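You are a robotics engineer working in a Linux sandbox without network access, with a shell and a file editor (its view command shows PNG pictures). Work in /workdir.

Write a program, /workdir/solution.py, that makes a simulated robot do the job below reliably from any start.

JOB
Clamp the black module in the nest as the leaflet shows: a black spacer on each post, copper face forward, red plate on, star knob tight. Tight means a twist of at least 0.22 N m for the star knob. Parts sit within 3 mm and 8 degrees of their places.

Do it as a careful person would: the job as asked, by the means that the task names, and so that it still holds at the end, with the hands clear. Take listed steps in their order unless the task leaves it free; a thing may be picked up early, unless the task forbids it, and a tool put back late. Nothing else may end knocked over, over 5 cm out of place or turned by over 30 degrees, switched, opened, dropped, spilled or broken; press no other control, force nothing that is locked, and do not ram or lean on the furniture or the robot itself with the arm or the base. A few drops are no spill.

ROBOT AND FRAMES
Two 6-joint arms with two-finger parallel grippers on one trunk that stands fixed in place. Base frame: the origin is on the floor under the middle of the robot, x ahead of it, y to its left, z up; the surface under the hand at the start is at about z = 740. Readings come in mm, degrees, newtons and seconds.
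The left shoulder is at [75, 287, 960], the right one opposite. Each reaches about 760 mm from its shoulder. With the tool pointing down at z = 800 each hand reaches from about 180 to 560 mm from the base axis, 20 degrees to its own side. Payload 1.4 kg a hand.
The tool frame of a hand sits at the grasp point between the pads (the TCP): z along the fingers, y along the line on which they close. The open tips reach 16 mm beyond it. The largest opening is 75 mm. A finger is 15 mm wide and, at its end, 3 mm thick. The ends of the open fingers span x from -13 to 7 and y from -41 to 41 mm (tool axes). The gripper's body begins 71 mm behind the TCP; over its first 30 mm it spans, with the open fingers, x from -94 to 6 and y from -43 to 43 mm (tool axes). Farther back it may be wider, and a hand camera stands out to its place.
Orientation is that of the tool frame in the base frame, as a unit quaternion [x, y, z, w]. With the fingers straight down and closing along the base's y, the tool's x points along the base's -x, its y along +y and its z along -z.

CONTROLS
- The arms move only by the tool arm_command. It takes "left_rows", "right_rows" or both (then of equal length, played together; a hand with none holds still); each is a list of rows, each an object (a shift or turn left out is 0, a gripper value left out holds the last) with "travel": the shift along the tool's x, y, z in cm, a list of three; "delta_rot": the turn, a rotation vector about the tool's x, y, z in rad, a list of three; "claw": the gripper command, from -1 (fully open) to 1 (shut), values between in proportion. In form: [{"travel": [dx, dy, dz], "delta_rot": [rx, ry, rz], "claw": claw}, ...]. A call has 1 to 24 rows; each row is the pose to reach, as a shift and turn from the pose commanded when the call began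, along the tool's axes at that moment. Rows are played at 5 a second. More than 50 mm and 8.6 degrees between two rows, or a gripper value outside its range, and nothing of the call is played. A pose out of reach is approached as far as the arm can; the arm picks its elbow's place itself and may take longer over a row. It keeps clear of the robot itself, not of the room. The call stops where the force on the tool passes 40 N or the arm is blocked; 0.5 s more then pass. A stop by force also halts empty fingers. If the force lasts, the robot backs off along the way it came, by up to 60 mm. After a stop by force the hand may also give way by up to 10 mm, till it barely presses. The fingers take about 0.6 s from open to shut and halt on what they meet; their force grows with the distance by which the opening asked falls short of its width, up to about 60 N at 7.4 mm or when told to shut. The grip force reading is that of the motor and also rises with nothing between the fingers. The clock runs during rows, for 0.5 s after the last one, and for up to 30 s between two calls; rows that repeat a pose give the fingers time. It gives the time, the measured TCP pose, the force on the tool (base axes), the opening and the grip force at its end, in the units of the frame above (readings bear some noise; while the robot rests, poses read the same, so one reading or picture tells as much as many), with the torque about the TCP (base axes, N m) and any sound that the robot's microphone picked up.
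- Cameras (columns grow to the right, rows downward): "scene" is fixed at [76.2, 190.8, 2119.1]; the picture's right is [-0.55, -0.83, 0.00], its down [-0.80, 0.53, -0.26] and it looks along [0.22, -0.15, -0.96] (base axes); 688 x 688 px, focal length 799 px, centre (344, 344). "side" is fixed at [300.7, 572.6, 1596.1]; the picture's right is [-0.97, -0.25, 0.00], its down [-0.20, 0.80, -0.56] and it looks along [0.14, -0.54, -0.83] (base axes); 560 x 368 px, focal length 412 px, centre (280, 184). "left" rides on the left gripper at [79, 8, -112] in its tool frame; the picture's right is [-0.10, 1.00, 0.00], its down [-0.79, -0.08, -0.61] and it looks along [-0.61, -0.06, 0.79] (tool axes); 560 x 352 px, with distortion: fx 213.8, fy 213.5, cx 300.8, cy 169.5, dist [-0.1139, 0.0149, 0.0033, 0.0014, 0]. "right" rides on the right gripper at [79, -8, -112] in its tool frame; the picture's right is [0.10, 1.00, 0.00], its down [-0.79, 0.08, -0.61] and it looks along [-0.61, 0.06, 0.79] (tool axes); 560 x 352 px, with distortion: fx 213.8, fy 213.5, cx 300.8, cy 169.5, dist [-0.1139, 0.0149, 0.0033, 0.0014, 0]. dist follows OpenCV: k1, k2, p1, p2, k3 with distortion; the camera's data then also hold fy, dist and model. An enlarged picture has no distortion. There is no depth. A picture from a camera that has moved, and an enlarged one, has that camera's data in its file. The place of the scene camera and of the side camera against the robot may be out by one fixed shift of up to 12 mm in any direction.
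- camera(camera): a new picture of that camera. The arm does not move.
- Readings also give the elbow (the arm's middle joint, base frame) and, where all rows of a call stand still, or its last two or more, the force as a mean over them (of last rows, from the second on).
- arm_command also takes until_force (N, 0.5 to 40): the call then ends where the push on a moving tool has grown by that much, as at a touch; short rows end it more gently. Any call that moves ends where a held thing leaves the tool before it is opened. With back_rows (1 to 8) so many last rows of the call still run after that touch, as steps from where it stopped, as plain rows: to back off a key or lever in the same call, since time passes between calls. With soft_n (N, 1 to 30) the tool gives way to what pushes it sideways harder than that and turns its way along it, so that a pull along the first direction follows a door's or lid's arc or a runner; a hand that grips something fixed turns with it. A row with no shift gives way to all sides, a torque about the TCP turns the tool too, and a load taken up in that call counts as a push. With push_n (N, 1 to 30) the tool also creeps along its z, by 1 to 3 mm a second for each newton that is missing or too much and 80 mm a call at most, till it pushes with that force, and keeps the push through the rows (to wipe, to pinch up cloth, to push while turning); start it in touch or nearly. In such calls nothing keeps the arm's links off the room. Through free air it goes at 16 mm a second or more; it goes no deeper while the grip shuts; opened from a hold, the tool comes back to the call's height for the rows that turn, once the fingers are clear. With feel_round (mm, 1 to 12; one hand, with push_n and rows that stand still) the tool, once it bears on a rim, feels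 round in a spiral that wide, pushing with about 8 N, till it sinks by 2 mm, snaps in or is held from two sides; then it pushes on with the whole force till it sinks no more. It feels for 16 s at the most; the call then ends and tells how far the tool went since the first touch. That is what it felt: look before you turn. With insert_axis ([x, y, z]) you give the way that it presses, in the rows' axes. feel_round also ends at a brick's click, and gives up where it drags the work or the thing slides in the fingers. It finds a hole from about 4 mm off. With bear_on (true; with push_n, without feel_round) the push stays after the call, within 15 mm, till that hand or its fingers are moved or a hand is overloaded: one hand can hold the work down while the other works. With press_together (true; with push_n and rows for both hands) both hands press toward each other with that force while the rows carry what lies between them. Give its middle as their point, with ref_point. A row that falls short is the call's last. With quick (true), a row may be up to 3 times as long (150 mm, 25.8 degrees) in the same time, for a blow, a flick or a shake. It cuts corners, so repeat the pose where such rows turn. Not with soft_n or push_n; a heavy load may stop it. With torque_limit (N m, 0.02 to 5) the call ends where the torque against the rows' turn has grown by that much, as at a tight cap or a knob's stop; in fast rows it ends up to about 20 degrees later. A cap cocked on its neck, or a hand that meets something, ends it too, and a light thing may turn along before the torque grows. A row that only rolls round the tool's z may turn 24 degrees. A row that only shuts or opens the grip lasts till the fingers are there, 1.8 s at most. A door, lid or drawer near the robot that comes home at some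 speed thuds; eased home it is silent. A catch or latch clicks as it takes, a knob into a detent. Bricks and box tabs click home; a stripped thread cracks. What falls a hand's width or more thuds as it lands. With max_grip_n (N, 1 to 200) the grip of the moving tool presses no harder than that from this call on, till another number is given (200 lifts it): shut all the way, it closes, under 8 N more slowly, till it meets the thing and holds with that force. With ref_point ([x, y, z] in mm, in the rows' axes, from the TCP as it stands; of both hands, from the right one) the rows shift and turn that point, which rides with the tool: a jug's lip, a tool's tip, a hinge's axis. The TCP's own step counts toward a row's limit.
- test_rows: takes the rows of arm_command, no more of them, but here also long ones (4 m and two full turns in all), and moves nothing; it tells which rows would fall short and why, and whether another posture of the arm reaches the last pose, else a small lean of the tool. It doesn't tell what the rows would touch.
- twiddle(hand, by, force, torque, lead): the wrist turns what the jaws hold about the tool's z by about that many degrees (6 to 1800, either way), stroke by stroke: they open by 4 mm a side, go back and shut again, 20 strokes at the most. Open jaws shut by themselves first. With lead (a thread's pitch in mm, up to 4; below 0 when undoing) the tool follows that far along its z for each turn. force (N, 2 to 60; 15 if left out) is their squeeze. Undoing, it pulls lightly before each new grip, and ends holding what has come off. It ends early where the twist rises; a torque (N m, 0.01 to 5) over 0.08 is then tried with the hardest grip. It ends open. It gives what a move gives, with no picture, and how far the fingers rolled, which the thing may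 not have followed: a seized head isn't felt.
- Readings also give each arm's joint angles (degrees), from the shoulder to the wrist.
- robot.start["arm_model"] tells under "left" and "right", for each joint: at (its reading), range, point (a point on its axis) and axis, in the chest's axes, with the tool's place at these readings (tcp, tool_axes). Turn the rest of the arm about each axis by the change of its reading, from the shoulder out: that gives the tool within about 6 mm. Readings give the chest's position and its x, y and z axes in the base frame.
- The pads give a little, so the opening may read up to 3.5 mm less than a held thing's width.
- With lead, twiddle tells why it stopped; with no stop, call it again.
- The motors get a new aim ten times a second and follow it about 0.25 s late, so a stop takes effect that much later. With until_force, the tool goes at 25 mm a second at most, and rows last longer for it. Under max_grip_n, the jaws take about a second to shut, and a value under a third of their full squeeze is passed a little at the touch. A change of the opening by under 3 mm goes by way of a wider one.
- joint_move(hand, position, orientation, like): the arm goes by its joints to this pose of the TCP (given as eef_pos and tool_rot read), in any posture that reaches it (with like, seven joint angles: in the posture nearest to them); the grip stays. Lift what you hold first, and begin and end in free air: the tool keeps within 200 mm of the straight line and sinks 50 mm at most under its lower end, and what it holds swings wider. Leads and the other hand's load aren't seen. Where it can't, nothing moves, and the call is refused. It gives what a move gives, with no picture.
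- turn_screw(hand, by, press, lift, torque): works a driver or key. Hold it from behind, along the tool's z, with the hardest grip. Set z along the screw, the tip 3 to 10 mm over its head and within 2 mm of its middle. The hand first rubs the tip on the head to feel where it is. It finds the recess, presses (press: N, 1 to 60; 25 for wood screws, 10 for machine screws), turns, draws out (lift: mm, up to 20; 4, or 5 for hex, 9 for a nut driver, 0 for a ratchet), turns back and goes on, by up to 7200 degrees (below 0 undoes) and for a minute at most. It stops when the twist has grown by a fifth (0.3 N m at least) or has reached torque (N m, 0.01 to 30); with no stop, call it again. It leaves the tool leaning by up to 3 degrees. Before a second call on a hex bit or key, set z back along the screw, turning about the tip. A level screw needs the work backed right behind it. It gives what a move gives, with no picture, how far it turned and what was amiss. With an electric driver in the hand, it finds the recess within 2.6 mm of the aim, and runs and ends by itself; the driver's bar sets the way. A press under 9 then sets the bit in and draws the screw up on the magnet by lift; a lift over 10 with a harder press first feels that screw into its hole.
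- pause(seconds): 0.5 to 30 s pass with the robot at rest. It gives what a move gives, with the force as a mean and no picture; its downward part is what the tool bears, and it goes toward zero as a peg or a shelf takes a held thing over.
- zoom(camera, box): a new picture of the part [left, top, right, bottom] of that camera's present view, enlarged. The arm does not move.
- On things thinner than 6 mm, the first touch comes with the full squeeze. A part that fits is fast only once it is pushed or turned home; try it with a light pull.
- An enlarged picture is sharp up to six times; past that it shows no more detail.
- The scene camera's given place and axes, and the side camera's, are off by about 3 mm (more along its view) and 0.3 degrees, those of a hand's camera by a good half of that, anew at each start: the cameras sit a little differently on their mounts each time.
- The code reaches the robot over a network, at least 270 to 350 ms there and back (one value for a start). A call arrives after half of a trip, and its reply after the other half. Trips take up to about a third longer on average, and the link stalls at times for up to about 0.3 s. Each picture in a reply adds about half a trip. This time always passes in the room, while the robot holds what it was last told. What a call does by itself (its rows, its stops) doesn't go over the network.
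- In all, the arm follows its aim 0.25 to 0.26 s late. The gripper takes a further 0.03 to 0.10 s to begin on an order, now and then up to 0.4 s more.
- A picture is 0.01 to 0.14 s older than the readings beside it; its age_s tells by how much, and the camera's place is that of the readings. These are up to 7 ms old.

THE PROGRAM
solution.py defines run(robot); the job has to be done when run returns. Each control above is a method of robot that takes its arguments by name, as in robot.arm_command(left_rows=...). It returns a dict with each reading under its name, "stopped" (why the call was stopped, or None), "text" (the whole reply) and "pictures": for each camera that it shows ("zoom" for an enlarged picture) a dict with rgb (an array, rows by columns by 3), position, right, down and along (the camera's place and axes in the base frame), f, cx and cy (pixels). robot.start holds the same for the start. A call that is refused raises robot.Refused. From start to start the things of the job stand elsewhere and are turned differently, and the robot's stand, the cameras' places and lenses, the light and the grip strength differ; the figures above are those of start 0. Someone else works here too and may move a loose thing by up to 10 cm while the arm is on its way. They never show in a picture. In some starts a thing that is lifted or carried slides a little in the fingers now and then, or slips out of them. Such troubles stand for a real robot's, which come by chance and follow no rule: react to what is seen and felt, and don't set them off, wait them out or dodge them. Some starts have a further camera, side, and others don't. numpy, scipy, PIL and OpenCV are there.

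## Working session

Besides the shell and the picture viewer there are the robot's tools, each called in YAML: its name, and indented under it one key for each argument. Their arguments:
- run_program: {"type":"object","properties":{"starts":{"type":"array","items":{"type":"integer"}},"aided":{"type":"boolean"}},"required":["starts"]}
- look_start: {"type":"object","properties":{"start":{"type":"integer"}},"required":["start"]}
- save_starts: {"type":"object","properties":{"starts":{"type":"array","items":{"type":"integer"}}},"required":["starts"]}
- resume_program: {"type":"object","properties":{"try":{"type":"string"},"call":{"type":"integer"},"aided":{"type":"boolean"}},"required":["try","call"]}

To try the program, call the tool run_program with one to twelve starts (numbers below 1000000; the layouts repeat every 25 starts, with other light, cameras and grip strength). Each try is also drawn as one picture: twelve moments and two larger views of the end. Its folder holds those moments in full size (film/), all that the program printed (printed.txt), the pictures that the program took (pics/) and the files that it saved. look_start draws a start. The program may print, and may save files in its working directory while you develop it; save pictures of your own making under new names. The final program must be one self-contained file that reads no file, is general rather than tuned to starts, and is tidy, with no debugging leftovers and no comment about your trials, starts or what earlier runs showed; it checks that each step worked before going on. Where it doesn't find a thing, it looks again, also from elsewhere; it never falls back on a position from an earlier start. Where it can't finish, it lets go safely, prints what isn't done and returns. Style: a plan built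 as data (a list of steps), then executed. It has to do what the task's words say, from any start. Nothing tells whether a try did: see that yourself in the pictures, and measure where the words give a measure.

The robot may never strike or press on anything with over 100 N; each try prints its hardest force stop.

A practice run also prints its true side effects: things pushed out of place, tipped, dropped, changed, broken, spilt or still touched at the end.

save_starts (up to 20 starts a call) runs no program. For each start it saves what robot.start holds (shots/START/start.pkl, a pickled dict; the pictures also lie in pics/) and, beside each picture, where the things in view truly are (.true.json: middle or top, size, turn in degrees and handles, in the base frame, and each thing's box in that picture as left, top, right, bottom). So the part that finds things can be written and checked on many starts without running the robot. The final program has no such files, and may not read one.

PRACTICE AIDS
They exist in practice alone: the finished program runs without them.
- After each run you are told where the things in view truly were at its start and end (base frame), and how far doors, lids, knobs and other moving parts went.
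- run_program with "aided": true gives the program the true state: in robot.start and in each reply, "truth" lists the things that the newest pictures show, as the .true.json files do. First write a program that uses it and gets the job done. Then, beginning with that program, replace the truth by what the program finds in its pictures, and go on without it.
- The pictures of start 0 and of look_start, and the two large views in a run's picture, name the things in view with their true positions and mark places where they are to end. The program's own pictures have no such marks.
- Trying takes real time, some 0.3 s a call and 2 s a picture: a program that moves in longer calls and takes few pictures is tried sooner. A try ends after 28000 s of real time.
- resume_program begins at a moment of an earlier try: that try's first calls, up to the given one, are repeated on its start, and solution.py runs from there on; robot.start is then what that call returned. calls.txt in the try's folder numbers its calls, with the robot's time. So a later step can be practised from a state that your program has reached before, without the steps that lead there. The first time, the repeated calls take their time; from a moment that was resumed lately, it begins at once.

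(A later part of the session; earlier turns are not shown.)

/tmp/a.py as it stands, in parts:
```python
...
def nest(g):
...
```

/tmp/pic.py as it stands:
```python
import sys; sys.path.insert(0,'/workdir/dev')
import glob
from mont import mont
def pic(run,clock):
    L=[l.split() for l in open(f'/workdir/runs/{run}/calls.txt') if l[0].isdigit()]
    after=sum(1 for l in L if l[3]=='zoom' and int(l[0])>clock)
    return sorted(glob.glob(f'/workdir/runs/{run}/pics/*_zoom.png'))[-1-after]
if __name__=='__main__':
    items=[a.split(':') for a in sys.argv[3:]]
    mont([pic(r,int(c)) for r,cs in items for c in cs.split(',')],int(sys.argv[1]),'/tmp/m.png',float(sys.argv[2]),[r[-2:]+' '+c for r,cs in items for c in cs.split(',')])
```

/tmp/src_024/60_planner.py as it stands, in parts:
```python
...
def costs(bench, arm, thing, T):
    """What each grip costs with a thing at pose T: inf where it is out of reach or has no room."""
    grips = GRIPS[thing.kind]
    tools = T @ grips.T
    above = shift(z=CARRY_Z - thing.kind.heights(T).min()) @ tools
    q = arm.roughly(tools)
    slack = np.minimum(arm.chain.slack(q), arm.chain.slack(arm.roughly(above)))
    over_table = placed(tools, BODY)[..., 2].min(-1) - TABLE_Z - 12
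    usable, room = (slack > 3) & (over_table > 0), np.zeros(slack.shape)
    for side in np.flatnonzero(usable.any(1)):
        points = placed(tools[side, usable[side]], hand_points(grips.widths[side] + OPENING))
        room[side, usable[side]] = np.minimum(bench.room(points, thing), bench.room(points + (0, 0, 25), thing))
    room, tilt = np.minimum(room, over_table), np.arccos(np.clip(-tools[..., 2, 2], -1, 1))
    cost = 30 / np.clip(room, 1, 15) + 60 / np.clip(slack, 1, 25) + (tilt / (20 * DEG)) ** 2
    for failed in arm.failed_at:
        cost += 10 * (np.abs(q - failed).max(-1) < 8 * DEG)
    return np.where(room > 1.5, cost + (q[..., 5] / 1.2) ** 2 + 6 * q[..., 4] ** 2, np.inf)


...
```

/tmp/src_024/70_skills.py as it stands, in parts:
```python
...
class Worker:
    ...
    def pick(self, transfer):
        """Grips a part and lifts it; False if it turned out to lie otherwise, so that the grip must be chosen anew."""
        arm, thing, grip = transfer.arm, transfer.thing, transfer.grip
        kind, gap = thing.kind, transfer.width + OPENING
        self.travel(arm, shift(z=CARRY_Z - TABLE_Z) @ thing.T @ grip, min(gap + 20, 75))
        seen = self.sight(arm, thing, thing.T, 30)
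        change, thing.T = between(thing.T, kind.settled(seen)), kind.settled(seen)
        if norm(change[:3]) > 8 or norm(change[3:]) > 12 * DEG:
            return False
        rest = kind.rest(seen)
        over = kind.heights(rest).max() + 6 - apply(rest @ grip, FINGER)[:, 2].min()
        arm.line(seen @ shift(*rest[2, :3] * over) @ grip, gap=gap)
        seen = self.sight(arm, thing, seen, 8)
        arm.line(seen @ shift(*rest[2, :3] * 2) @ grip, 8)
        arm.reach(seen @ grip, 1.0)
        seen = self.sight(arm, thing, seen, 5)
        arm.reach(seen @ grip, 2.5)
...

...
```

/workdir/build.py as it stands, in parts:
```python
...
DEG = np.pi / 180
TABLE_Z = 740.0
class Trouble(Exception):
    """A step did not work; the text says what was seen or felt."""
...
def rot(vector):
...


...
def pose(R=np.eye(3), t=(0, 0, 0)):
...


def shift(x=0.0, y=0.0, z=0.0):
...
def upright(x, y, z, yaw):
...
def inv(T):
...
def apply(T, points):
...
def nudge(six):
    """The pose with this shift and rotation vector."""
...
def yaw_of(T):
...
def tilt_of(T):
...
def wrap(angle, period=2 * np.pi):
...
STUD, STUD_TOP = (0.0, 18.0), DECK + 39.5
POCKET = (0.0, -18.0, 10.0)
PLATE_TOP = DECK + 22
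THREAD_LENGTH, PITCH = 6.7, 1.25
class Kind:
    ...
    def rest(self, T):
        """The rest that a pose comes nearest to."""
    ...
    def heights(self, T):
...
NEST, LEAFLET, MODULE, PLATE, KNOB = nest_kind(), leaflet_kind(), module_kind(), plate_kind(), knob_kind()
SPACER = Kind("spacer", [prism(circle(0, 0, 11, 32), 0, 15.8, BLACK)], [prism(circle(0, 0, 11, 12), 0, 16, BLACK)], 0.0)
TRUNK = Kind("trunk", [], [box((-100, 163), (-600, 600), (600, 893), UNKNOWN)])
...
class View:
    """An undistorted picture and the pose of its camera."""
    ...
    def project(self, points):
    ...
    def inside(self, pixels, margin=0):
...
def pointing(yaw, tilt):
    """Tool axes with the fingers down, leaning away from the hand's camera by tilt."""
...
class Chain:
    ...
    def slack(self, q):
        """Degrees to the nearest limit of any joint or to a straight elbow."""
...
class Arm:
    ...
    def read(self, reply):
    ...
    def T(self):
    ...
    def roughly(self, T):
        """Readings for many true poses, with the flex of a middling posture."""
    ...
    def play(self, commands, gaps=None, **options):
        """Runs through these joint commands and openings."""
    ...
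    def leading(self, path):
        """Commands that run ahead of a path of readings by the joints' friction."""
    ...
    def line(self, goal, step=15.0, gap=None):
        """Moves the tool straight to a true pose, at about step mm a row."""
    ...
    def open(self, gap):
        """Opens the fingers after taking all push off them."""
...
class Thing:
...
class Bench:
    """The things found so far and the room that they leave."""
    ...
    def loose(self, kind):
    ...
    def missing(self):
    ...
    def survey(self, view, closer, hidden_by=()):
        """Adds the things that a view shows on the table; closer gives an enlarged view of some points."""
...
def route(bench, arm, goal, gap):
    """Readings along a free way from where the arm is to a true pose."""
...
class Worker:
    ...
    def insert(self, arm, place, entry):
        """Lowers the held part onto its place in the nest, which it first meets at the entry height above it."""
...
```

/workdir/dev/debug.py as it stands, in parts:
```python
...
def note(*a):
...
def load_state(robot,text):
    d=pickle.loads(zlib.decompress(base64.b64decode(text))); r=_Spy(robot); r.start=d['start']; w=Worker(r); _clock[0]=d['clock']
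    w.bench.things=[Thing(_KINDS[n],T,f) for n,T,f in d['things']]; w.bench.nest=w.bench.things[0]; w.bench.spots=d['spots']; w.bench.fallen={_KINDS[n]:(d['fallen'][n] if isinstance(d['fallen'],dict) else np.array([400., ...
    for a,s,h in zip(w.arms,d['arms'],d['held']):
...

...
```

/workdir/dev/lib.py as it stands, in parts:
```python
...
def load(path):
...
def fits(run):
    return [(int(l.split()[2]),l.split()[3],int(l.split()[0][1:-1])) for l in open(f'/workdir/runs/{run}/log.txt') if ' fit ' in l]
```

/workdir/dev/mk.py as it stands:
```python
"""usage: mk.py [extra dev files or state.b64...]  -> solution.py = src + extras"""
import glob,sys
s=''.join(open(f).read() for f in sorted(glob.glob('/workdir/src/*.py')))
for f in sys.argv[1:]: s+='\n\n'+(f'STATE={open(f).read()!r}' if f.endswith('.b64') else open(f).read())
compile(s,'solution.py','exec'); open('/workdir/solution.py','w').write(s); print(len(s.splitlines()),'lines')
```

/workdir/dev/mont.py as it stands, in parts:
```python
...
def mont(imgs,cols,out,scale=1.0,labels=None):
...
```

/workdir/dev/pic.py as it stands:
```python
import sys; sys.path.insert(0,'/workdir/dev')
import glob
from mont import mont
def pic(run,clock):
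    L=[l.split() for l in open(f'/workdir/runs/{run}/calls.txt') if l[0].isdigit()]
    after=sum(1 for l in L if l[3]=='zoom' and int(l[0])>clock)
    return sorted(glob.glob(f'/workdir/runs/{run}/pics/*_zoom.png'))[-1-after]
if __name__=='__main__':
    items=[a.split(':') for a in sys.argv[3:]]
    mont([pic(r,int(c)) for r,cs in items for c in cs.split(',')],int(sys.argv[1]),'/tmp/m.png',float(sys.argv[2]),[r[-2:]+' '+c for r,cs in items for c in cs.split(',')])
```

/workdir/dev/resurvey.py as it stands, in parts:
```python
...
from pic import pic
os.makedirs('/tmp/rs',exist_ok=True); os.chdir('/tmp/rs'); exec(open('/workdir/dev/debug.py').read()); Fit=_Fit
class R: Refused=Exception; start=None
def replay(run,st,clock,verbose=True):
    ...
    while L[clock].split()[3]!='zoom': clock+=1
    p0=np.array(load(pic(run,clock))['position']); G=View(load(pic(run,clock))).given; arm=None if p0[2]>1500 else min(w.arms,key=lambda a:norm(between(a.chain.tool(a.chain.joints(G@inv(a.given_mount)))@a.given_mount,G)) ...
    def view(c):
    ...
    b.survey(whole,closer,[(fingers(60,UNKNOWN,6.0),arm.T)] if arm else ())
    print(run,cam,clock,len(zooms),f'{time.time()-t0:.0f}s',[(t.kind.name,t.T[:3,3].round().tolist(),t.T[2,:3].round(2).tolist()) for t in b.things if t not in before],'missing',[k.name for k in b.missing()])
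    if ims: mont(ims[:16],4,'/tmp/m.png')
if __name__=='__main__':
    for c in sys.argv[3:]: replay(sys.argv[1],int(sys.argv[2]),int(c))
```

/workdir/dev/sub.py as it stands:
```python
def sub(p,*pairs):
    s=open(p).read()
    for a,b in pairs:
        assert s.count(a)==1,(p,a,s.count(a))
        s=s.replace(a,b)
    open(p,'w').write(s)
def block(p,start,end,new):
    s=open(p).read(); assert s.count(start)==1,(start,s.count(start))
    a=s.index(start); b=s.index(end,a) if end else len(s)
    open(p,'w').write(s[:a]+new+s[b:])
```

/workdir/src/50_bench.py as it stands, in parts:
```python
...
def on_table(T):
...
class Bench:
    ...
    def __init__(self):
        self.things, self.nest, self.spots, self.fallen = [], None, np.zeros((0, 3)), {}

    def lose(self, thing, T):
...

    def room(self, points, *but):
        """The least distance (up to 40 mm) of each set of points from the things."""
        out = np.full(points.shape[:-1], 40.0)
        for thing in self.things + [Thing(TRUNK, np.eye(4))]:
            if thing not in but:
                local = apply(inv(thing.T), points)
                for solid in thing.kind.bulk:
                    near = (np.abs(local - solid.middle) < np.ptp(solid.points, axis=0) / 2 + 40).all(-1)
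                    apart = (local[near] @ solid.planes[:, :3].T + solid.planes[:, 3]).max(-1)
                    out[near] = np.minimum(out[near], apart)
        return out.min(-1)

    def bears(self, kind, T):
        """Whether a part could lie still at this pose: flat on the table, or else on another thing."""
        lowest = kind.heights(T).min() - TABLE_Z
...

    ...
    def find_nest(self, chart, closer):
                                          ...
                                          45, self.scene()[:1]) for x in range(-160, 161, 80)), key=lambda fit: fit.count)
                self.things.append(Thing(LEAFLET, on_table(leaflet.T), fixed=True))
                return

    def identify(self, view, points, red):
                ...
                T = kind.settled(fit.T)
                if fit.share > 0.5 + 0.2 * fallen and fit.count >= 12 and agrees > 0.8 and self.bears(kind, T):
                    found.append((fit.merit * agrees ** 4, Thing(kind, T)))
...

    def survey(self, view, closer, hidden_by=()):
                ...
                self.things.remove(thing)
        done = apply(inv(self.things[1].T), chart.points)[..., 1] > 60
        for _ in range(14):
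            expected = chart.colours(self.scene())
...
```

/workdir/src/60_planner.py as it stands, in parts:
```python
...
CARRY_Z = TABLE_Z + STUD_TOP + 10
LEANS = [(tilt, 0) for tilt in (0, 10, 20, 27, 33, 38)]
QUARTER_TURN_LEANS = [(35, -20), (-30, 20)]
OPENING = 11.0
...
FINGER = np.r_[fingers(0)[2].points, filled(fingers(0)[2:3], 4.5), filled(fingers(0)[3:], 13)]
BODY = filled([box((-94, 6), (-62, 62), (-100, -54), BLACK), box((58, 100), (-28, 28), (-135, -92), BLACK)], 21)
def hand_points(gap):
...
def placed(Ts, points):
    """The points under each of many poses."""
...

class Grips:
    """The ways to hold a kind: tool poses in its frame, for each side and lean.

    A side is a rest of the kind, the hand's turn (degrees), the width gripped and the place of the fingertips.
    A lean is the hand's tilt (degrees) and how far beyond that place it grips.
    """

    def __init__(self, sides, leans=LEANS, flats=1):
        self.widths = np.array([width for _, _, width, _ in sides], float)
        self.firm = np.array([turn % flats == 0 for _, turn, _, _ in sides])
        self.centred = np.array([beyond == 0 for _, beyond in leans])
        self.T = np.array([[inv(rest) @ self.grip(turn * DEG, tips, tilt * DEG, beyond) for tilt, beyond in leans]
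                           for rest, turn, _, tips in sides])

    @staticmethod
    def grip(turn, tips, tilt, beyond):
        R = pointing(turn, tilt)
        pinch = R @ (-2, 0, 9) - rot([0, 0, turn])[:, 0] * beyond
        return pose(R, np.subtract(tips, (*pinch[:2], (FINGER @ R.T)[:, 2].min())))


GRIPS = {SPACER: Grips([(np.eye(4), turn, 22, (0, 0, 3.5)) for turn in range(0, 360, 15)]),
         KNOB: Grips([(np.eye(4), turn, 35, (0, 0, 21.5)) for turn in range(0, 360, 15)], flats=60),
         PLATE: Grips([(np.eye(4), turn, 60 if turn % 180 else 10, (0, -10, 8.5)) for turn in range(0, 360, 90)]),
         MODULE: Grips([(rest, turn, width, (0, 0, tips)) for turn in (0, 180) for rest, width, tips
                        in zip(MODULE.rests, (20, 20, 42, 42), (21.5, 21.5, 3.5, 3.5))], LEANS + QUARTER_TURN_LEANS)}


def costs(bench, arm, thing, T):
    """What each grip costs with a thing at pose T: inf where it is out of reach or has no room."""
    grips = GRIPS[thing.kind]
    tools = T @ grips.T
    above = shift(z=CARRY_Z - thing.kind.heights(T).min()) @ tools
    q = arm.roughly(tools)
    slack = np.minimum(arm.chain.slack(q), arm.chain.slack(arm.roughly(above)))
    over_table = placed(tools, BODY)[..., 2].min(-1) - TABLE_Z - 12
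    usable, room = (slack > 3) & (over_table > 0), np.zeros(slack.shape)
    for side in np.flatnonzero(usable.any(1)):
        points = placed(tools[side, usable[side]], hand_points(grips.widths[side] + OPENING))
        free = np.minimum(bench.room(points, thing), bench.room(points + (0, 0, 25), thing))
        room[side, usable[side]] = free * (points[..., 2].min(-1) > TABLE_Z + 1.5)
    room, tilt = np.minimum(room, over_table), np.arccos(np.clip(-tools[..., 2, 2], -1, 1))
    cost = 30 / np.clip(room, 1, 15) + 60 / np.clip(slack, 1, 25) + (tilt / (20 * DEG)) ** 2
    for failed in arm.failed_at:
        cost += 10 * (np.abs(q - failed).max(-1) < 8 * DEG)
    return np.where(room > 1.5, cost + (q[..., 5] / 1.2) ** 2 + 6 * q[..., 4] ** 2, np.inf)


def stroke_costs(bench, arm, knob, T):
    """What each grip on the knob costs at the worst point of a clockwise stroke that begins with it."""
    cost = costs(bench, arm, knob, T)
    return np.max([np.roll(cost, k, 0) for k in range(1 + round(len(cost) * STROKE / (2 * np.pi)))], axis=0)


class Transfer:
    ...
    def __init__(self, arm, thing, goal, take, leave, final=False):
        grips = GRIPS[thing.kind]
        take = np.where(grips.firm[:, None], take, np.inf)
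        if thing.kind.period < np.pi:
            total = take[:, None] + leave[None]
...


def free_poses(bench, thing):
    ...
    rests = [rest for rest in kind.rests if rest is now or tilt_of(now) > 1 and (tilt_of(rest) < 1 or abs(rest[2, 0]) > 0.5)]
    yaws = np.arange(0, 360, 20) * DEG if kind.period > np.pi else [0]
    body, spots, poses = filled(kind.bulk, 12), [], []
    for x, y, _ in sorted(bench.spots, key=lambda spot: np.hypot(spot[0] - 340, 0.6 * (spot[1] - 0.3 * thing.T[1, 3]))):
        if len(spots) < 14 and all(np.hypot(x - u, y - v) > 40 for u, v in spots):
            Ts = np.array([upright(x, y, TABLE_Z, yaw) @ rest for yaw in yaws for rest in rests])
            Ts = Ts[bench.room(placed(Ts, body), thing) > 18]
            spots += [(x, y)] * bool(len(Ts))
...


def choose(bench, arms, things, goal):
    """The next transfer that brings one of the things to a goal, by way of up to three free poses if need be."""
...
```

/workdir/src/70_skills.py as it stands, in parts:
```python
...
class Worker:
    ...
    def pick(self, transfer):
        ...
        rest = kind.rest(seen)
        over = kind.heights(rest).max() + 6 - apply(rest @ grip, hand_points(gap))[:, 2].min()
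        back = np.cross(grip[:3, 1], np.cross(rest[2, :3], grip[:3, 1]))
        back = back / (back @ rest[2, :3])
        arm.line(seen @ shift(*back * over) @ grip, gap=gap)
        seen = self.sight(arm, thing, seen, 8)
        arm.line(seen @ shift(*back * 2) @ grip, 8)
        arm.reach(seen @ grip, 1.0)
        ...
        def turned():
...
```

View /tmp/m.png

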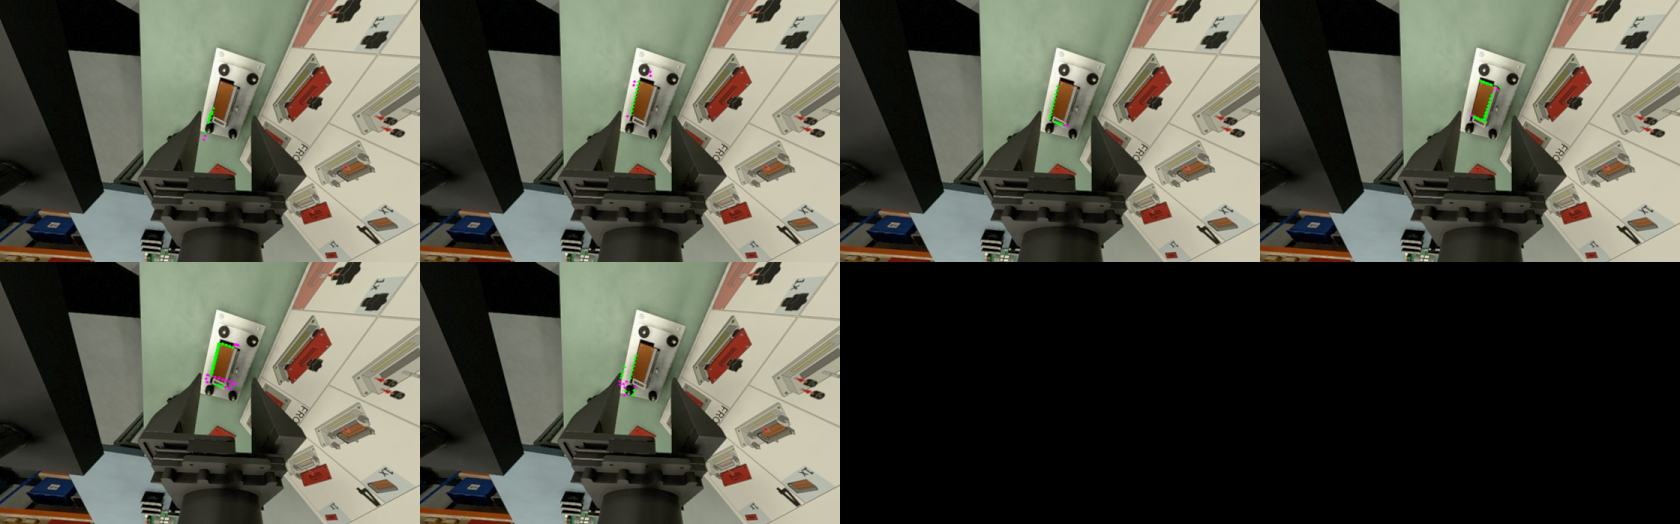

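```bash
cd /workdir && python3 - <<'E'
exec(open('dev/sub.py').read())
sub('src/60_planner.py',('''        free = np.minimum(bench.room(points, thing), bench.room(points + (0, 0, 25), thing))
        room[side, usable[side]] = free * (points[..., 2].min(-1) > TABLE_Z + 1.5)
''','''        room[side, usable[side]] = np.minimum(bench.room(points, thing), bench.room(points + (0, 0, 25), thing))
'''),
('''    usable, room = (slack > 3) & (over_table > 0), np.zeros(slack.shape)
''','''    closes_level = np.abs((thing.kind.rest(T) @ grips.T)[..., 2, 1]) < 0.1
    usable, room = (slack > 3) & (over_table > 0) & closes_level, np.zeros(slack.shape)
'''),
('(np.eye(4), turn, 35, (0, 0, 21.5)) for turn in range(0, 360, 15)], flats=60)','(np.eye(4), turn, 38.5 if turn % 60 else 35, (0, 0, 21.5)) for turn in range(0, 360, 15)], flats=60)'),
('''        take = np.where(grips.firm[:, None], take, np.inf)
''','''        take = take + 25 * ~grips.firm[:, None]
'''))
sub('src/70_skills.py',('''        back = np.cross(grip[:3, 1], np.cross(rest[2, :3], grip[:3, 1]))
        back = back / (back @ rest[2, :3])
        arm.line(seen @ shift(*back * over) @ grip, gap=gap)''','''        arm.line(seen @ shift(*rest[2, :3] * over) @ grip, gap=gap)'''),
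('shift(*back * 2)','shift(*rest[2, :3] * 2)'),('hand_points(gap))[:, 2].min()\n        arm.line(seen','FINGER)[:, 2].min()\n        arm.line(seen'))
E
cat > /tmp/pl.py <<'E'
exec(open('/workdir/dev/resurvey.py').read().split("if __name__")[0])
def chain(w,m,goal):
    out=[]; t0=time.time()
    for i in range(6):
        t=choose(w.bench,w.arms,[m],goal)
        if not np.isfinite(t.cost): out.append('NO GRIP'); break
        a=(m.T@t.grip); b=t.goal@t.grip; tl=lambda T:round(np.arctan2(-T[2,0],-T[2,2])/DEG)
        out.append(f"{t.arm.name[0]} w{t.width} {tl(a)}->{tl(b)} rest{[r is m.kind.rest(t.goal) for r in m.kind.rests].index(True)} {t.goal[:2,3].round()} c{t.cost:.0f}")
        m.T=t.goal
        if t.final: break
    return f'{time.time()-t0:.0f}s '+' | '.join(out)
if __name__=='__main__':
  w,_=load_state(R,open('/workdir/runs/026_start78/state159.b64').read())
  for lean in (5,15,25):
    m=Thing(MODULE,MODULE.turned(w.bench.nest.T@shift(0,-10,35)@MODULE.rests[3],(0,-lean,0))); w.bench.things.append(m)
    print(apply(m.T,MODULE.middle),m.T[2,:3],chain(w,m,w.bench.nest.T@shift(*POCKET)@shift(z=8))); w.bench.things.remove(m)
  for run in ('026_start76','026_start80','026_start83'):
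    c=[l for l in open(f'/workdir/runs/{run}/log.txt') if 'STATE 7' in l][0].split()[0][1:-1]
    w,_=load_state(R,open(f'/workdir/runs/{run}/state{c}.b64').read()); k=w.bench.loose(KNOB)[0]; T0=k.T
    for yaw in range(0,360,60):
        k.T=T0@upright(0,0,0,yaw*DEG)@KNOB.rests[1]
        print(run,yaw,chain(w,k,w.bench.nest.T@shift(*STUD,PLATE_TOP+THREAD_LENGTH)))
E
python3 /tmp/pl.py; grep -n "STATE" runs/026_start75/log.txt | tail -7; grep zoom runs/026_start75/calls.txt | awk '$1>346 && $1<380 {printf "%s ",$1}'
```

```text
[449.8 -80.1 785. ] [-0.  -1.   0.1] 17s NO GRIP
[449.8 -80.1 785. ] [-0.  -1.   0.3] 18s NO GRIP
[449.8 -80.1 785. ] [-0.  -0.9  0.4] 19s NO GRIP
026_start76 0 3s NO GRIP
026_start76 60 4s r w38.5 -32->38 rest0 [468.  27.] c42
026_start76 120 4s NO GRIP
026_start76 180 4s r w38.5 -32->38 rest0 [468.  27.] c47
026_start76 240 4s NO GRIP
026_start76 300 3s NO GRIP
026_start80 0 2s NO GRIP
026_start80 60 3s NO GRIP
026_start80 120 3s NO GRIP
026_start80 180 3s NO GRIP
026_start80 240 3s l w38.5 -32->38 rest0 [576. -75.] c46
026_start80 300 3s NO GRIP
026_start83 0 3s r w38.5 -32->38 rest0 [525. -77.] c45
026_start83 60 2s r w38.5 -32->38 rest0 [525. -77.] c45
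026_start83 120 3s NO GRIP
026_start83 180 3s r w38.5 -32->38 rest0 [525. -77.] c49
026_start83 240 4s r w38.5 -32->38 rest0 [525. -77.] c44
026_start83 300 4s NO GRIP
269:[295] STATE 6
295:[324] STATE 7
301:[327] STATE 7
304:[348] STATE 7
313:[380] STATE 7
322:[412] STATE 7
331:[440] STATE 7
347 349 351 353 355 356 359 360 361 363 364 365 366 367 369 370 375 376 378 379 
```

```bash
cd /workdir && python3 - <<'E'
exec(open('dev/sub.py').read())
block('src/60_planner.py','class Grips:','def costs(','''class Grips:
    """The ways to hold a kind: tool poses in its frame, for each side and lean.

    A side is a rest of the kind (its number), the hand's turn (degrees), the width gripped, the place of the
    fingertips and a cost of taking it so. A lean is the hand's tilt (degrees) and how far beyond that place it grips.
    """

    def __init__(self, kind, sides, leans=LEANS):
        rests, _, self.widths, _, self.costs = (np.array(column) for column in zip(*sides))
        self.standing = rests == 0
        self.alike = np.eye(len(sides), dtype=bool) | np.outer(self.standing, self.standing) & (kind.period < np.pi)
        self.centred = np.array([beyond == 0 for _, beyond in leans])
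        self.T = np.array([[inv(kind.rests[rest]) @ self.grip(turn * DEG, tips, tilt * DEG, beyond) for tilt, beyond in leans]
                           for rest, turn, _, tips, _ in sides])

    @staticmethod
    def grip(turn, tips, tilt, beyond):
        R = pointing(turn, tilt)
        pinch = R @ (-2, 0, 9) - rot([0, 0, turn])[:, 0] * beyond
        return pose(R, np.subtract(tips, (*pinch[:2], (FINGER @ R.T)[:, 2].min())))


GRIPS = {
    SPACER: Grips(SPACER, [(0, turn, 22, (0, 0, 3.5), 0) for turn in range(0, 360, 15)]),
    KNOB: Grips(KNOB, [(0, turn, 35, (0, 0, 21.5), np.inf if turn % 60 else 0) for turn in range(0, 360, 15)]
                + [(1, turn, 38.5, (0, -9, 10), 0) for turn in (90, 270)], LEANS + [(-33, 0)]),
    PLATE: Grips(PLATE, [(0, turn, 60 if turn % 180 else 10, (0, -10, 8.5), 0) for turn in range(0, 360, 90)]),
    MODULE: Grips(MODULE, [(rest, turn, 20, (0, 0, 21.5), 0) for rest in (0, 1) for turn in (0, 180)]
                  + [(rest, turn, 42, tips, cost) for rest in (2, 3) for turn in (0, 180)
                     for tips, cost in (((0, 0, 3.5), 0), ((-22, 0, 10), 25), ((22, 0, 10), 25))], LEANS + QUARTER_TURN_LEANS)}


''')
sub('src/60_planner.py',('''        take = take + 25 * ~grips.firm[:, None]
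        if thing.kind.period < np.pi:
            total = take[:, None] + leave[None]
        else:
            total = np.where(np.eye(len(take), dtype=bool)[..., None], (take + leave)[:, None], np.inf)
''','''        total = np.where(grips.alike[..., None], (take + grips.costs[:, None])[:, None] + leave, np.inf)
'''),
('''    cost = costs(bench, arm, knob, T)
''','''    cost = costs(bench, arm, knob, T)[GRIPS[KNOB].standing]
'''),
('''    yaws = np.arange(0, 360, 20) * DEG if kind.period > np.pi else [0]
''','''    yaws = np.arange(0, 360, 20) * DEG if kind.period > np.pi or len(rests) > 1 else [0]
'''))
E
python3 /tmp/pl.py; python3 dev/resurvey.py 026_start75 348 355
```

```text
Still running in the background as job /tmp/bash_jobs.1000/39f9c03dc231 (pid 6217).
```

```bash
cat /tmp/bash_jobs.1000/39f9c03dc231/stdout /tmp/bash_jobs.1000/39f9c03dc231/stderr; ps aux | grep python | head -3
```

```text
agent     6240  0.0  0.0   4320  2652 ?        S    03:03   0:00 grep python
```

```bash
kill -- -$(cat /tmp/bash_jobs.1000/39f9c03dc231/pid); cd /workdir && python3 - <<'E'
exec(open('dev/sub.py').read())
block('src/50_bench.py','    def room(self','    def bears(','''    def room(self, points, *but):
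        """The least distance (up to 40 mm) of each set of points from the things."""
        flat = np.ascontiguousarray(points.reshape(-1, 3).T)
        out = np.full(flat.shape[1], 40.0)
        for thing in self.things + [Thing(TRUNK, np.eye(4))]:
            if thing not in but:
                corners = apply(thing.T, thing.kind.corners)
                near = np.flatnonzero(((flat > corners.min(0)[:, None] - 40) & (flat < corners.max(0)[:, None] + 40)).all(0))
                for solid in thing.kind.bulk if len(near) else ():
                    planes = solid.planes @ inv(thing.T)
                    out[near] = np.minimum(out[near], (planes[:, :3] @ flat[:, near] + planes[:, 3:]).max(0))
        return out.reshape(points.shape[:-1]).min(-1)

''')
block('src/60_planner.py','def costs(','def stroke_costs(','''def costs(bench, arm, thing, T):
    """What each grip costs with a thing at pose T: inf where it is out of reach or has no room."""
    grips = GRIPS[thing.kind]
    tools = T @ grips.T
    above = shift(z=CARRY_Z - thing.kind.heights(T).min()) @ tools
    q = arm.roughly(tools)
    slack = np.minimum(arm.chain.slack(q), arm.chain.slack(arm.roughly(above)))
    room = (tools[..., 2, :3] @ BODY.T + tools[..., 2, 3:]).min(-1) - TABLE_Z - 12
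    closes_level = np.abs((thing.kind.rest(T) @ grips.T)[..., 2, 1]) < 0.1
    usable = (slack > 3) & (room > 1.5) & closes_level
    if usable.any():
        points = placed(tools[usable], grips.hands[np.nonzero(usable)[0]])
        room[usable] = np.minimum(room[usable], bench.room(np.concatenate([points, points + (0, 0, 25)], 1), thing))
    tilt = np.arccos(np.clip(-tools[..., 2, 2], -1, 1))
    cost = 30 / np.clip(room, 1, 15) + 60 / np.clip(slack, 1, 25) + (tilt / (20 * DEG)) ** 2
    for failed in arm.failed_at:
        cost += 10 * (np.abs(q - failed).max(-1) < 8 * DEG)
    return np.where(usable & (room > 1.5), cost + (q[..., 5] / 1.2) ** 2 + 6 * q[..., 4] ** 2, np.inf)


''')
sub('src/60_planner.py',('''        self.standing = rests == 0
''','''        self.hands, self.standing = np.array([hand_points(width + OPENING) for width in self.widths]), rests == 0
'''),
('''    yaws = np.arange(0, 360, 20) * DEG if kind.period > np.pi or len(rests) > 1 else [0]
''','''    stances = [upright(0, 0, TABLE_Z, yaw * DEG) @ rest for rest in rests
               for yaw in (range(0, 360, 20) if kind.period > np.pi or tilt_of(rest) > 1 else [0])]
'''),
('''            Ts = np.array([upright(x, y, TABLE_Z, yaw) @ rest for yaw in yaws for rest in rests])
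''','''            Ts = shift(x, y) @ np.array(stances)
'''))
sub('src/50_bench.py',('''        flat = np.ascontiguousarray(points.reshape(-1, 3).T)
''','''        flat = np.ascontiguousarray(np.reshape(points, (-1, 3)).T)
'''))
E
export OMP_NUM_THREADS=1 OPENBLAS_NUM_THREADS=1; timeout 500 python3 -u /tmp/pl.py
```

```text
[449.8 -80.1 785. ] [-0.  -1.   0.1] 12s l w42 38->-52 rest4 [464.  49.] c107 | l w20 60->-30 rest0 [348.  56.] c46 | r w20 10->10 rest0 [442. -80.] c17
[449.8 -80.1 785. ] [-0.  -1.   0.3] 7s NO GRIP
[449.8 -80.1 785. ] [-0.  -0.9  0.4] 7s NO GRIP
026_start76 0 4s r w38.5 38->-32 rest0 [ 348. -232.] c36 | r w35.0 20->20 rest0 [468.  27.] c11
026_start76 60 3s r w38.5 33->-37 rest0 [ 348. -232.] c47 | r w35.0 20->20 rest0 [468.  27.] c11
026_start76 120 7s r w38.5 0->0 rest1 [358.  -4.] c51 | l w38.5 38->-32 rest0 [348. 200.] c35 | l w35.0 10->10 rest0 [468.  27.] c10
026_start76 180 4s l w38.5 38->-32 rest0 [348. 152.] c37 | l w35.0 10->10 rest0 [468.  27.] c11
026_start76 240 7s r w38.5 0->0 rest1 [ 412. -205.] c50 | r w38.5 38->-32 rest0 [ 348. -256.] c34 | r w35.0 20->20 rest0 [468.  27.] c11
026_start76 300 7s r w38.5 0->0 rest1 [ 412. -205.] c49 | r w38.5 38->-32 rest0 [ 348. -256.] c34 | r w35.0 20->20 rest0 [468.  27.] c11
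026_start80 0 2s r w38.5 38->-32 rest0 [ 420. -184.] c40 | r w35.0 27->27 rest0 [576. -75.] c13
026_start80 60 2s r w38.5 38->-32 rest0 [ 420. -184.] c39 | r w35.0 27->27 rest0 [576. -75.] c13
026_start80 120 2s r w38.5 38->-32 rest0 [ 420. -184.] c47 | r w35.0 27->27 rest0 [576. -75.] c13
026_start80 180 5s l w38.5 10->10 rest1 [430.  20.] c56 | r w38.5 38->-32 rest0 [ 420. -184.] c38 | r w35.0 27->27 rest0 [576. -75.] c13
026_start80 240 2s l w38.5 -33->37 rest0 [ 420. -160.] c41 | r w35.0 27->27 rest0 [576. -75.] c13
026_start80 300 2s l w38.5 38->-32 rest0 [420. 128.] c40 | r w35.0 27->27 rest0 [576. -75.] c13
026_start83 0 3s r w38.5 38->-32 rest0 [ 372. -280.] c37 | r w35.0 20->20 rest0 [525. -77.] c11
026_start83 60 3s r w38.5 -33->37 rest0 [ 372. -328.] c43 | r w35.0 20->20 rest0 [525. -77.] c11
026_start83 120 6s r w38.5 0->0 rest1 [382. -52.] c54 | l w38.5 38->-32 rest0 [372. 128.] c37 | r w35.0 20->20 rest0 [525. -77.] c11
026_start83 180 3s r w38.5 -33->37 rest0 [ 420. -304.] c48 | r w35.0 20->20 rest0 [525. -77.] c11
026_start83 240 3s r w38.5 38->-32 rest0 [ 372. -256.] c38 | r w35.0 20->20 rest0 [525. -77.] c11
026_start83 300 3s r w38.5 38->-32 rest0 [ 372. -280.] c35 | r w35.0 20->20 rest0 [525. -77.] c11
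```

```bash
cd /workdir && export OMP_NUM_THREADS=1 OPENBLAS_NUM_THREADS=1; sed -i 's/((-22, 0, 10), 25), ((22, 0, 10), 25)/((-22, 0, 12), 25), ((22, 0, 12), 25)/' src/60_planner.py; timeout 200 python3 -u dev/resurvey.py 026_start75 348 359 355 2>&1 | tail -22; cat > dev/regress.py <<'E'
"""replays the first scene survey of recorded runs and compares with the saved truth of the layout"""
exec(open('/workdir/dev/lib.py').read())
NAMES={'sample module':'module','clamp plate':'plate','nest spacer':'spacer','star knob':'knob'}
runs=sorted(sum([glob.glob(f'/workdir/runs/{p}*') for p in sys.argv[2:]],[]))[int(sys.argv[1])::2]
for run in runs:
    P=[]
    for p in sorted(glob.glob(run+'/pics/*_zoom.png')):
        d=load(p)
        if d['position'][2]<1900: break
        P.append(View(d))
    def closer(points):
        ok=[z for z in P if z.inside(z.project(points),-25).all()]
        return max(ok,key=lambda z:z.f) if ok else P[0]
    b=Bench(); t0=time.time(); b.survey(P[0],closer)
    lay=int(run.split('start')[1])%25; truth={}
    for f in glob.glob(f'/workdir/shots/{lay}/pics/*.true.json'):
        for t in json.load(open(f))['things']:
            if t['name'] in NAMES: truth[tuple(t['centre'])]=t
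    out=[]; used=set()
    for t in b.things[2:]:
        d,c=min((np.hypot(*(t.T[:2,3]-c[:2])),c) for c in map(np.array,truth) if NAMES[truth[tuple(c)]['name']]==t.kind.name) if any(NAMES[x['name']]==t.kind.name for x in truth.values()) else (99,None)
        if d>22: out.append(f'FALSE? {t.kind.name}{t.T[:3,3].round()}')
        elif t.kind in(MODULE,PLATE) and abs(wrap(yaw_of(t.T)-truth[tuple(c)]['yaw']*DEG))>.2: out.append(f'TURNED {t.kind.name}')
    print(run[-11:],f'{time.time()-t0:.0f}s','missing',[k.name for k in b.missing()],*out,flush=True)
E
(timeout 350 python3 dev/regress.py 0 015 016 017 025 026 > /tmp/r0.txt 2>&1 & timeout 350 python3 dev/regress.py 1 015 016 017 025 026 > /tmp/r1.txt 2>&1; wait); cat /tmp/r0.txt /tmp/r1.txt | wc -l; cat /tmp/r0.txt /tmp/r1.txt | grep -v "missing \[\]$"
```

```text
   knob [ 456. -110.] -> [ 456. -105.  740.] [0. 0. 1.] share 0.29 n 26 agrees 0.97 0.4s
   knob [ 472. -113.] -> [ 469. -125.  751.] [0.  0.9 0.3] share 0.72 n 54 agrees 1.00 0.6s
026_start75 scene 359 2 1s [('knob', [469.0, -125.0, 751.0], [0.0, 0.94, 0.34])] missing []
   knob [ 458. -107.] -> [ 455. -117.  740.] [0. 0. 1.] share 0.14 n 6 agrees 0.74 0.2s
   knob [ 473. -112.] -> [ 471. -127.  750.] [-0.   0.9  0.3] share 0.86 n 32 agrees 0.94 0.4s
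026_start75 right 355 1 1s [('knob', [471.0, -127.0, 751.0], [0.0, 0.94, 0.34])] missing []
10
Traceback (most recent call last):
  File "/workdir/dev/regress.py", line 14, in <module>
    b=Bench(); t0=time.time(); b.survey(P[0],closer)
                                        ~^^^
IndexError: list index out of range
Traceback (most recent call last):
  File "/workdir/dev/regress.py", line 14, in <module>
    b=Bench(); t0=time.time(); b.survey(P[0],closer)
                                        ~^^^
IndexError: list index out of range
```

```bash
cd /workdir && export OMP_NUM_THREADS=1 OPENBLAS_NUM_THREADS=1; sed -i 's/fit.share > 0.5 + 0.2 \* fallen/fit.share > (0.65 if fallen else 0.5)/' src/50_bench.py; ls runs/016_start28/pics | head -5; sed -i "s/        if d\['position'\]\[2\]<1900: break/        if d['position'][2]<1900:\n            if P: break\n            continue/; s/^    def closer(points):/    if not P: print(run,'no pics'); continue\n    def closer(points):/" dev/regress.py;  (timeout 500 python3 dev/regress.py 0 015 016 017 025 026 > /tmp/r0.txt 2>&1 & timeout 500 python3 dev/regress.py 1 015 016 017 025 026 > /tmp/r1.txt 2>&1; wait); cat /tmp/r0.txt /tmp/r1.txt | wc -l; cat /tmp/r0.txt /tmp/r1.txt | grep -v "missing \[\]$"
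```

```text
000_left.json
000_left.png
000_right.json
000_right.png
000_scene.json
44
/workdir/runs/015_start25 no pics
/workdir/runs/015_start27 no pics
/workdir/runs/015_start31 no pics
/workdir/runs/016_start28 no pics
/workdir/runs/016_start35 no pics
/workdir/runs/016_start37 no pics
/workdir/runs/016_start39 no pics
/workdir/runs/016_start54 no pics
/workdir/runs/017_start50 no pics
/workdir/runs/017_start53 no pics
/workdir/runs/017_start56 no pics
/workdir/runs/017_start59 no pics
/workdir/runs/025_start53 no pics
/workdir/runs/025_start61 no pics
/workdir/runs/025_start79 no pics
026_start75 7s missing ['module']
/workdir/runs/026_start78 no pics
/workdir/runs/026_start81 no pics
/workdir/runs/026_start84 no pics
/workdir/runs/015_start26 no pics
/workdir/runs/015_start29 no pics
015_start32 6s missing ['plate']
/workdir/runs/016_start30 no pics
/workdir/runs/016_start34 no pics
/workdir/runs/016_start36 no pics
/workdir/runs/016_start38 no pics
/workdir/runs/016_start52 no pics
/workdir/runs/016_start57 no pics
/workdir/runs/017_start55 no pics
/workdir/runs/017_start58 no pics
/workdir/runs/017_start60 no pics
/workdir/runs/017_start64 no pics
/workdir/runs/017_start82 no pics
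/workdir/runs/025_start56 no pics
/workdir/runs/025_start82 no pics
/workdir/runs/026_start76 no pics
/workdir/runs/026_start80 no pics
026_start85 9s missing ['plate']
```

```bash
cd /workdir && ls runs/026_start84/pics | grep png | head -30 | tr '\n' ' '; ls runs/026_start84/pics | grep -c png;  grep -c zoom runs/026_start84/calls.txt; ls runs/026_start75/pics | grep -c png; grep -c zoom runs/026_start75/calls.txt; cat runs/026_start84/pics/$(ls runs/026_start84/pics | grep zoom.json | head -1); cat /tmp/r0.txt /tmp/r1.txt | grep "missing \[\]$"
```

```text
000_left.png 000_right.png 000_scene.png 000_side.png 006_zoom.png 007_zoom.png 009_zoom.png 010_zoom.png 011_zoom.png 013_zoom.png 014_zoom.png 015_zoom.png 019_zoom.png 022_zoom.png 026_zoom.png 029_zoom.png 031_zoom.png 038_zoom.png 041_zoom.png 045_zoom.png 048_zoom.png 050_zoom.png 051_zoom.png 053_zoom.png 060_zoom.png 062_zoom.png 067_zoom.png 073_zoom.png 074_zoom.png 078_zoom.png 111
107
182
178
{"position": [141.3, 0.6, 1834.5], "right": [-0.3612, -0.9325, 0.0], "down": [-0.9143, 0.3542, -0.1964], "along": [0.1831, -0.0709, -0.9805], "f": 765.3, "cx": 344.0, "cy": 344.0, "age_s": 0.056}016_start33 7s missing []
017_start62 7s missing []
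017_start77 6s missing []
017_start51 8s missing []
025_start63 5s missing []
026_start83 6s missing []
```

```bash
cd /workdir && export OMP_NUM_THREADS=1 OPENBLAS_NUM_THREADS=1; sed -i "s/d\['position'\]\[2\]<1900/d['cx']!=344 and d['rgb'].shape[0]<600/" dev/regress.py; sed -i "s/p0\[2\]>1500/p0[2]>1400/" dev/resurvey.py; sed -i "s/d\['cx'\]!=344 and d\['rgb'\].shape\[0\]<600/d['position'][2]<1400/" dev/regress.py;  (timeout 500 python3 dev/regress.py 0 015 016 017 025 026 > /tmp/r0.txt 2>&1 & timeout 500 python3 dev/regress.py 1 015 016 017 025 026 > /tmp/r1.txt 2>&1; wait); cat /tmp/r0.txt /tmp/r1.txt | wc -l; cat /tmp/r0.txt /tmp/r1.txt | grep -v "missing \[\]$"
```

```text
44
/workdir/runs/016_start35 no pics
/workdir/runs/016_start37 no pics
/workdir/runs/016_start39 no pics
026_start75 6s missing ['module']
026_start84 6s missing ['spacer']
015_start32 7s missing ['plate']
016_start57 7s missing ['plate']
017_start82 7s missing ['plate', 'knob']
025_start82 6s missing ['plate', 'knob']
026_start85 9s missing ['plate']
```

```bash
cd /workdir && python3 - <<'E'
import sys,glob,json; sys.path.insert(0,'dev')
from mont import mont
L=[]
for r in ('026_start75','026_start84','015_start32','017_start82','026_start85'):
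    L.append([p for p in sorted(glob.glob(f'runs/{r}/pics/*_zoom.png')) if json.load(open(p[:-3]+'json'))['position'][2]>1400][0])
mont(L,3,'/tmp/m.png',.8,[l.split('/')[1] for l in L])
E
```

```text
(no output)
```

View /tmp/m.png

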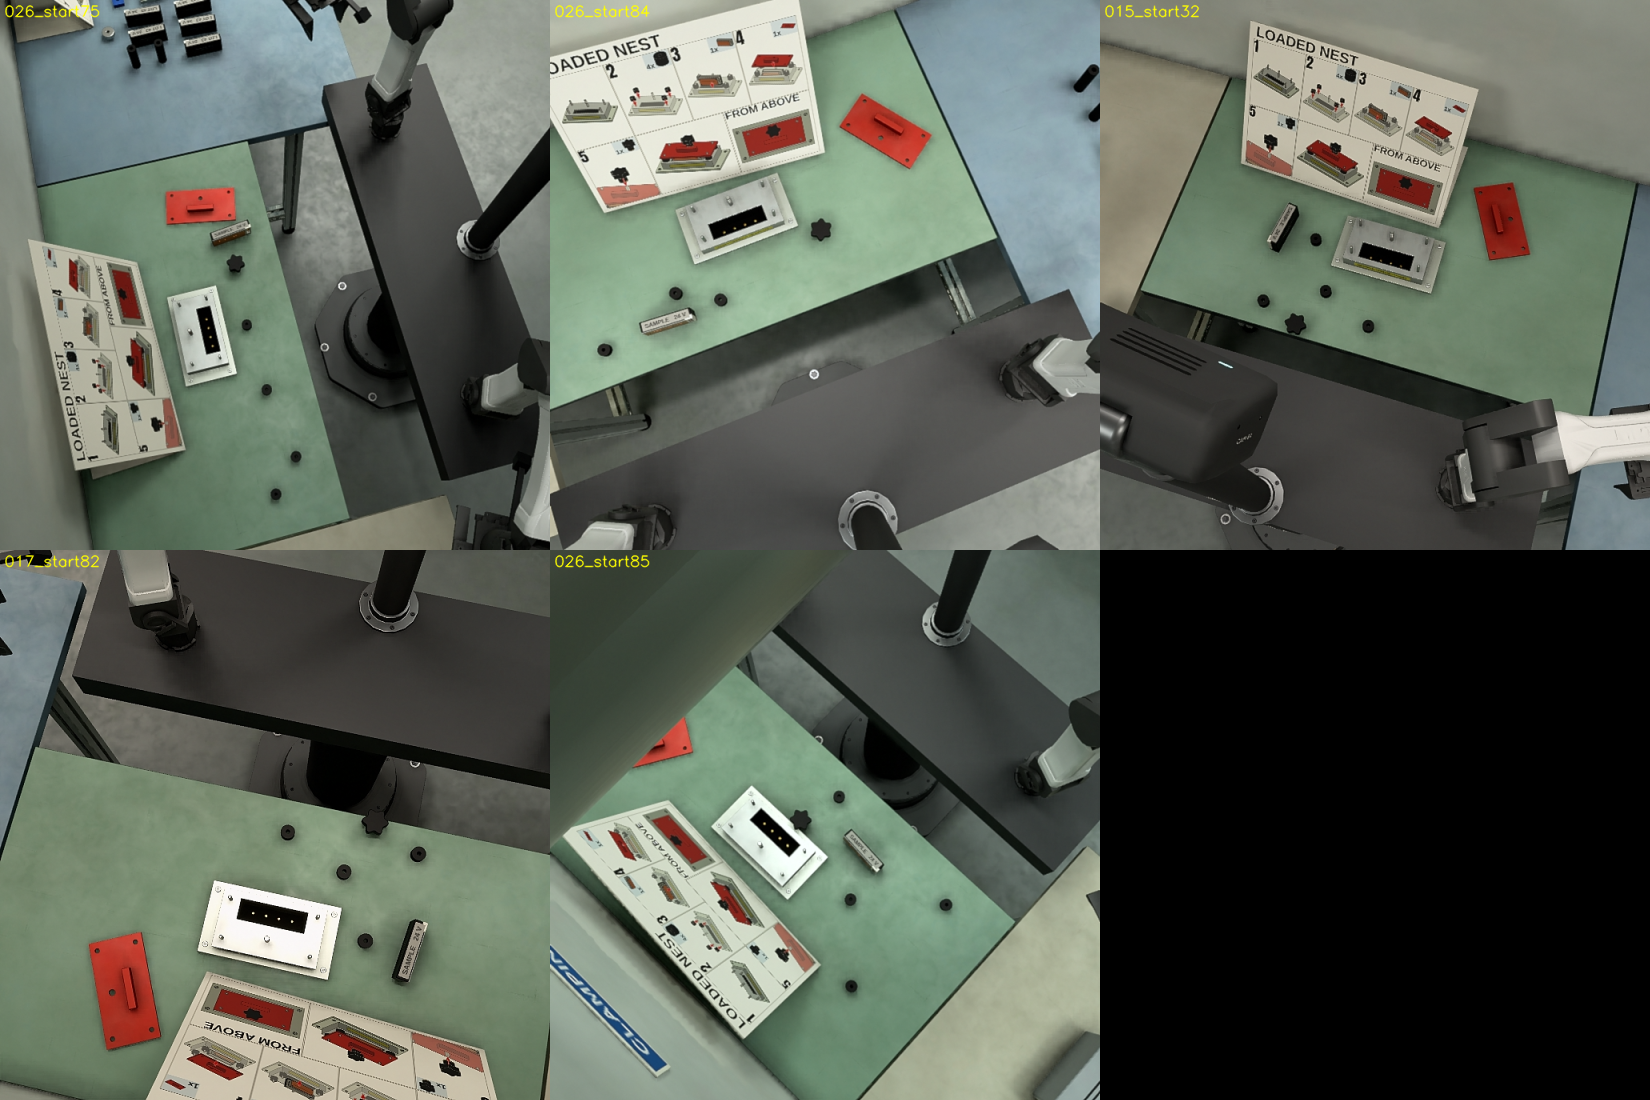

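```bash
cd /workdir && export OMP_NUM_THREADS=1 OPENBLAS_NUM_THREADS=1; python3 - <<'E'
exec(open('dev/sub.py').read())
sub('src/50_bench.py',('''        done = apply(inv(self.things[1].T), chart.points)[..., 1] > 60
''','''        across, behind, _ = np.moveaxis(apply(inv(self.leaflet.T), chart.points), -1, 0)
        done = behind > np.where(np.abs(across) < 235, 60, 200)
'''),
('''        self.things, self.nest, self.spots, self.fallen = [], None, np.zeros((0, 3)), {}
''','''        self.things, self.nest, self.leaflet = [], None, None
        self.spots, self.fallen = np.zeros((0, 3)), {}
'''),
('''                self.things.append(Thing(LEAFLET, on_table(leaflet.T), fixed=True))
''','''                self.leaflet = Thing(LEAFLET, on_table(leaflet.T), fixed=True)
                self.things.append(self.leaflet)
'''))
sub('dev/debug.py',("w.bench.nest=w.bench.things[0];","w.bench.nest,w.bench.leaflet=w.bench.things[:2];"))
E
(timeout 500 python3 dev/regress.py 0 015 016 017 025 026 > /tmp/r0.txt 2>&1 & timeout 500 python3 dev/regress.py 1 015 016 017 025 026 > /tmp/r1.txt 2>&1; wait); cat /tmp/r0.txt /tmp/r1.txt | grep -v -E "missing \[\]$|no pics"
cat > dev/p8.py <<'E'
# practice probe: let go of the module and of the plate once each, somewhere on the way; tip the knob over
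_travel=Worker.travel; _dropped=[]
def _t(self,a,goal,gap=None):
    if a.held is not None and a.held.kind in DROP and a.held.kind not in _dropped:
        _dropped.append(a.held.kind)
        rng=np.random.default_rng(int(abs(self.robot.start['left_eef_pos'][0]*10))+len(_dropped)+int(1000*self.robot.start['pictures']['scene']['f']))
        way=route(self.bench,a,goal,a.gap); frac=rng.uniform(0,1.0)*(a.held.kind is not KNOB); k=min(int(frac*len(way)),len(way))
        if k: a.play(a.leading(way[:k]))
        M=a.T@a.grip; lean=rng.uniform(-12,12) if a.held.kind is MODULE else rng.uniform(-5,5)
        if a.held.kind is KNOB: a.line(shift(z=-62)@a.T@nudge([0,0,0,0,(25 if a.T[2,0]>-.3 else -25)*DEG,0]))
        else: a.line(M@nudge([0,0,0,lean*DEG,0,0])@inv(a.grip))
        h=a.held; a.held=None
        a.play([a.command]*4,a.gap+25)
        if h.kind is KNOB: a.line(shift(z=50)@a.T)
        a.play([a.command]*4,0); a.held=h; note('DROPPED',frac,lean,(inv(self.bench.nest.T)@M)[:3,3])
        raise Trouble('let go on purpose')
    return _travel(self,a,goal,gap)
Worker.travel=_t
DROP=(MODULE,PLATE,KNOB)
E
python3 dev/mk.py dev/debug.py dev/p8.py
```

```text
026_start75 5s missing ['module']
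026_start84 6s missing ['spacer']
017_start82 6s missing ['knob']
025_start82 6s missing ['knob']
026_start85 13s missing ['plate']
1687 lines
```

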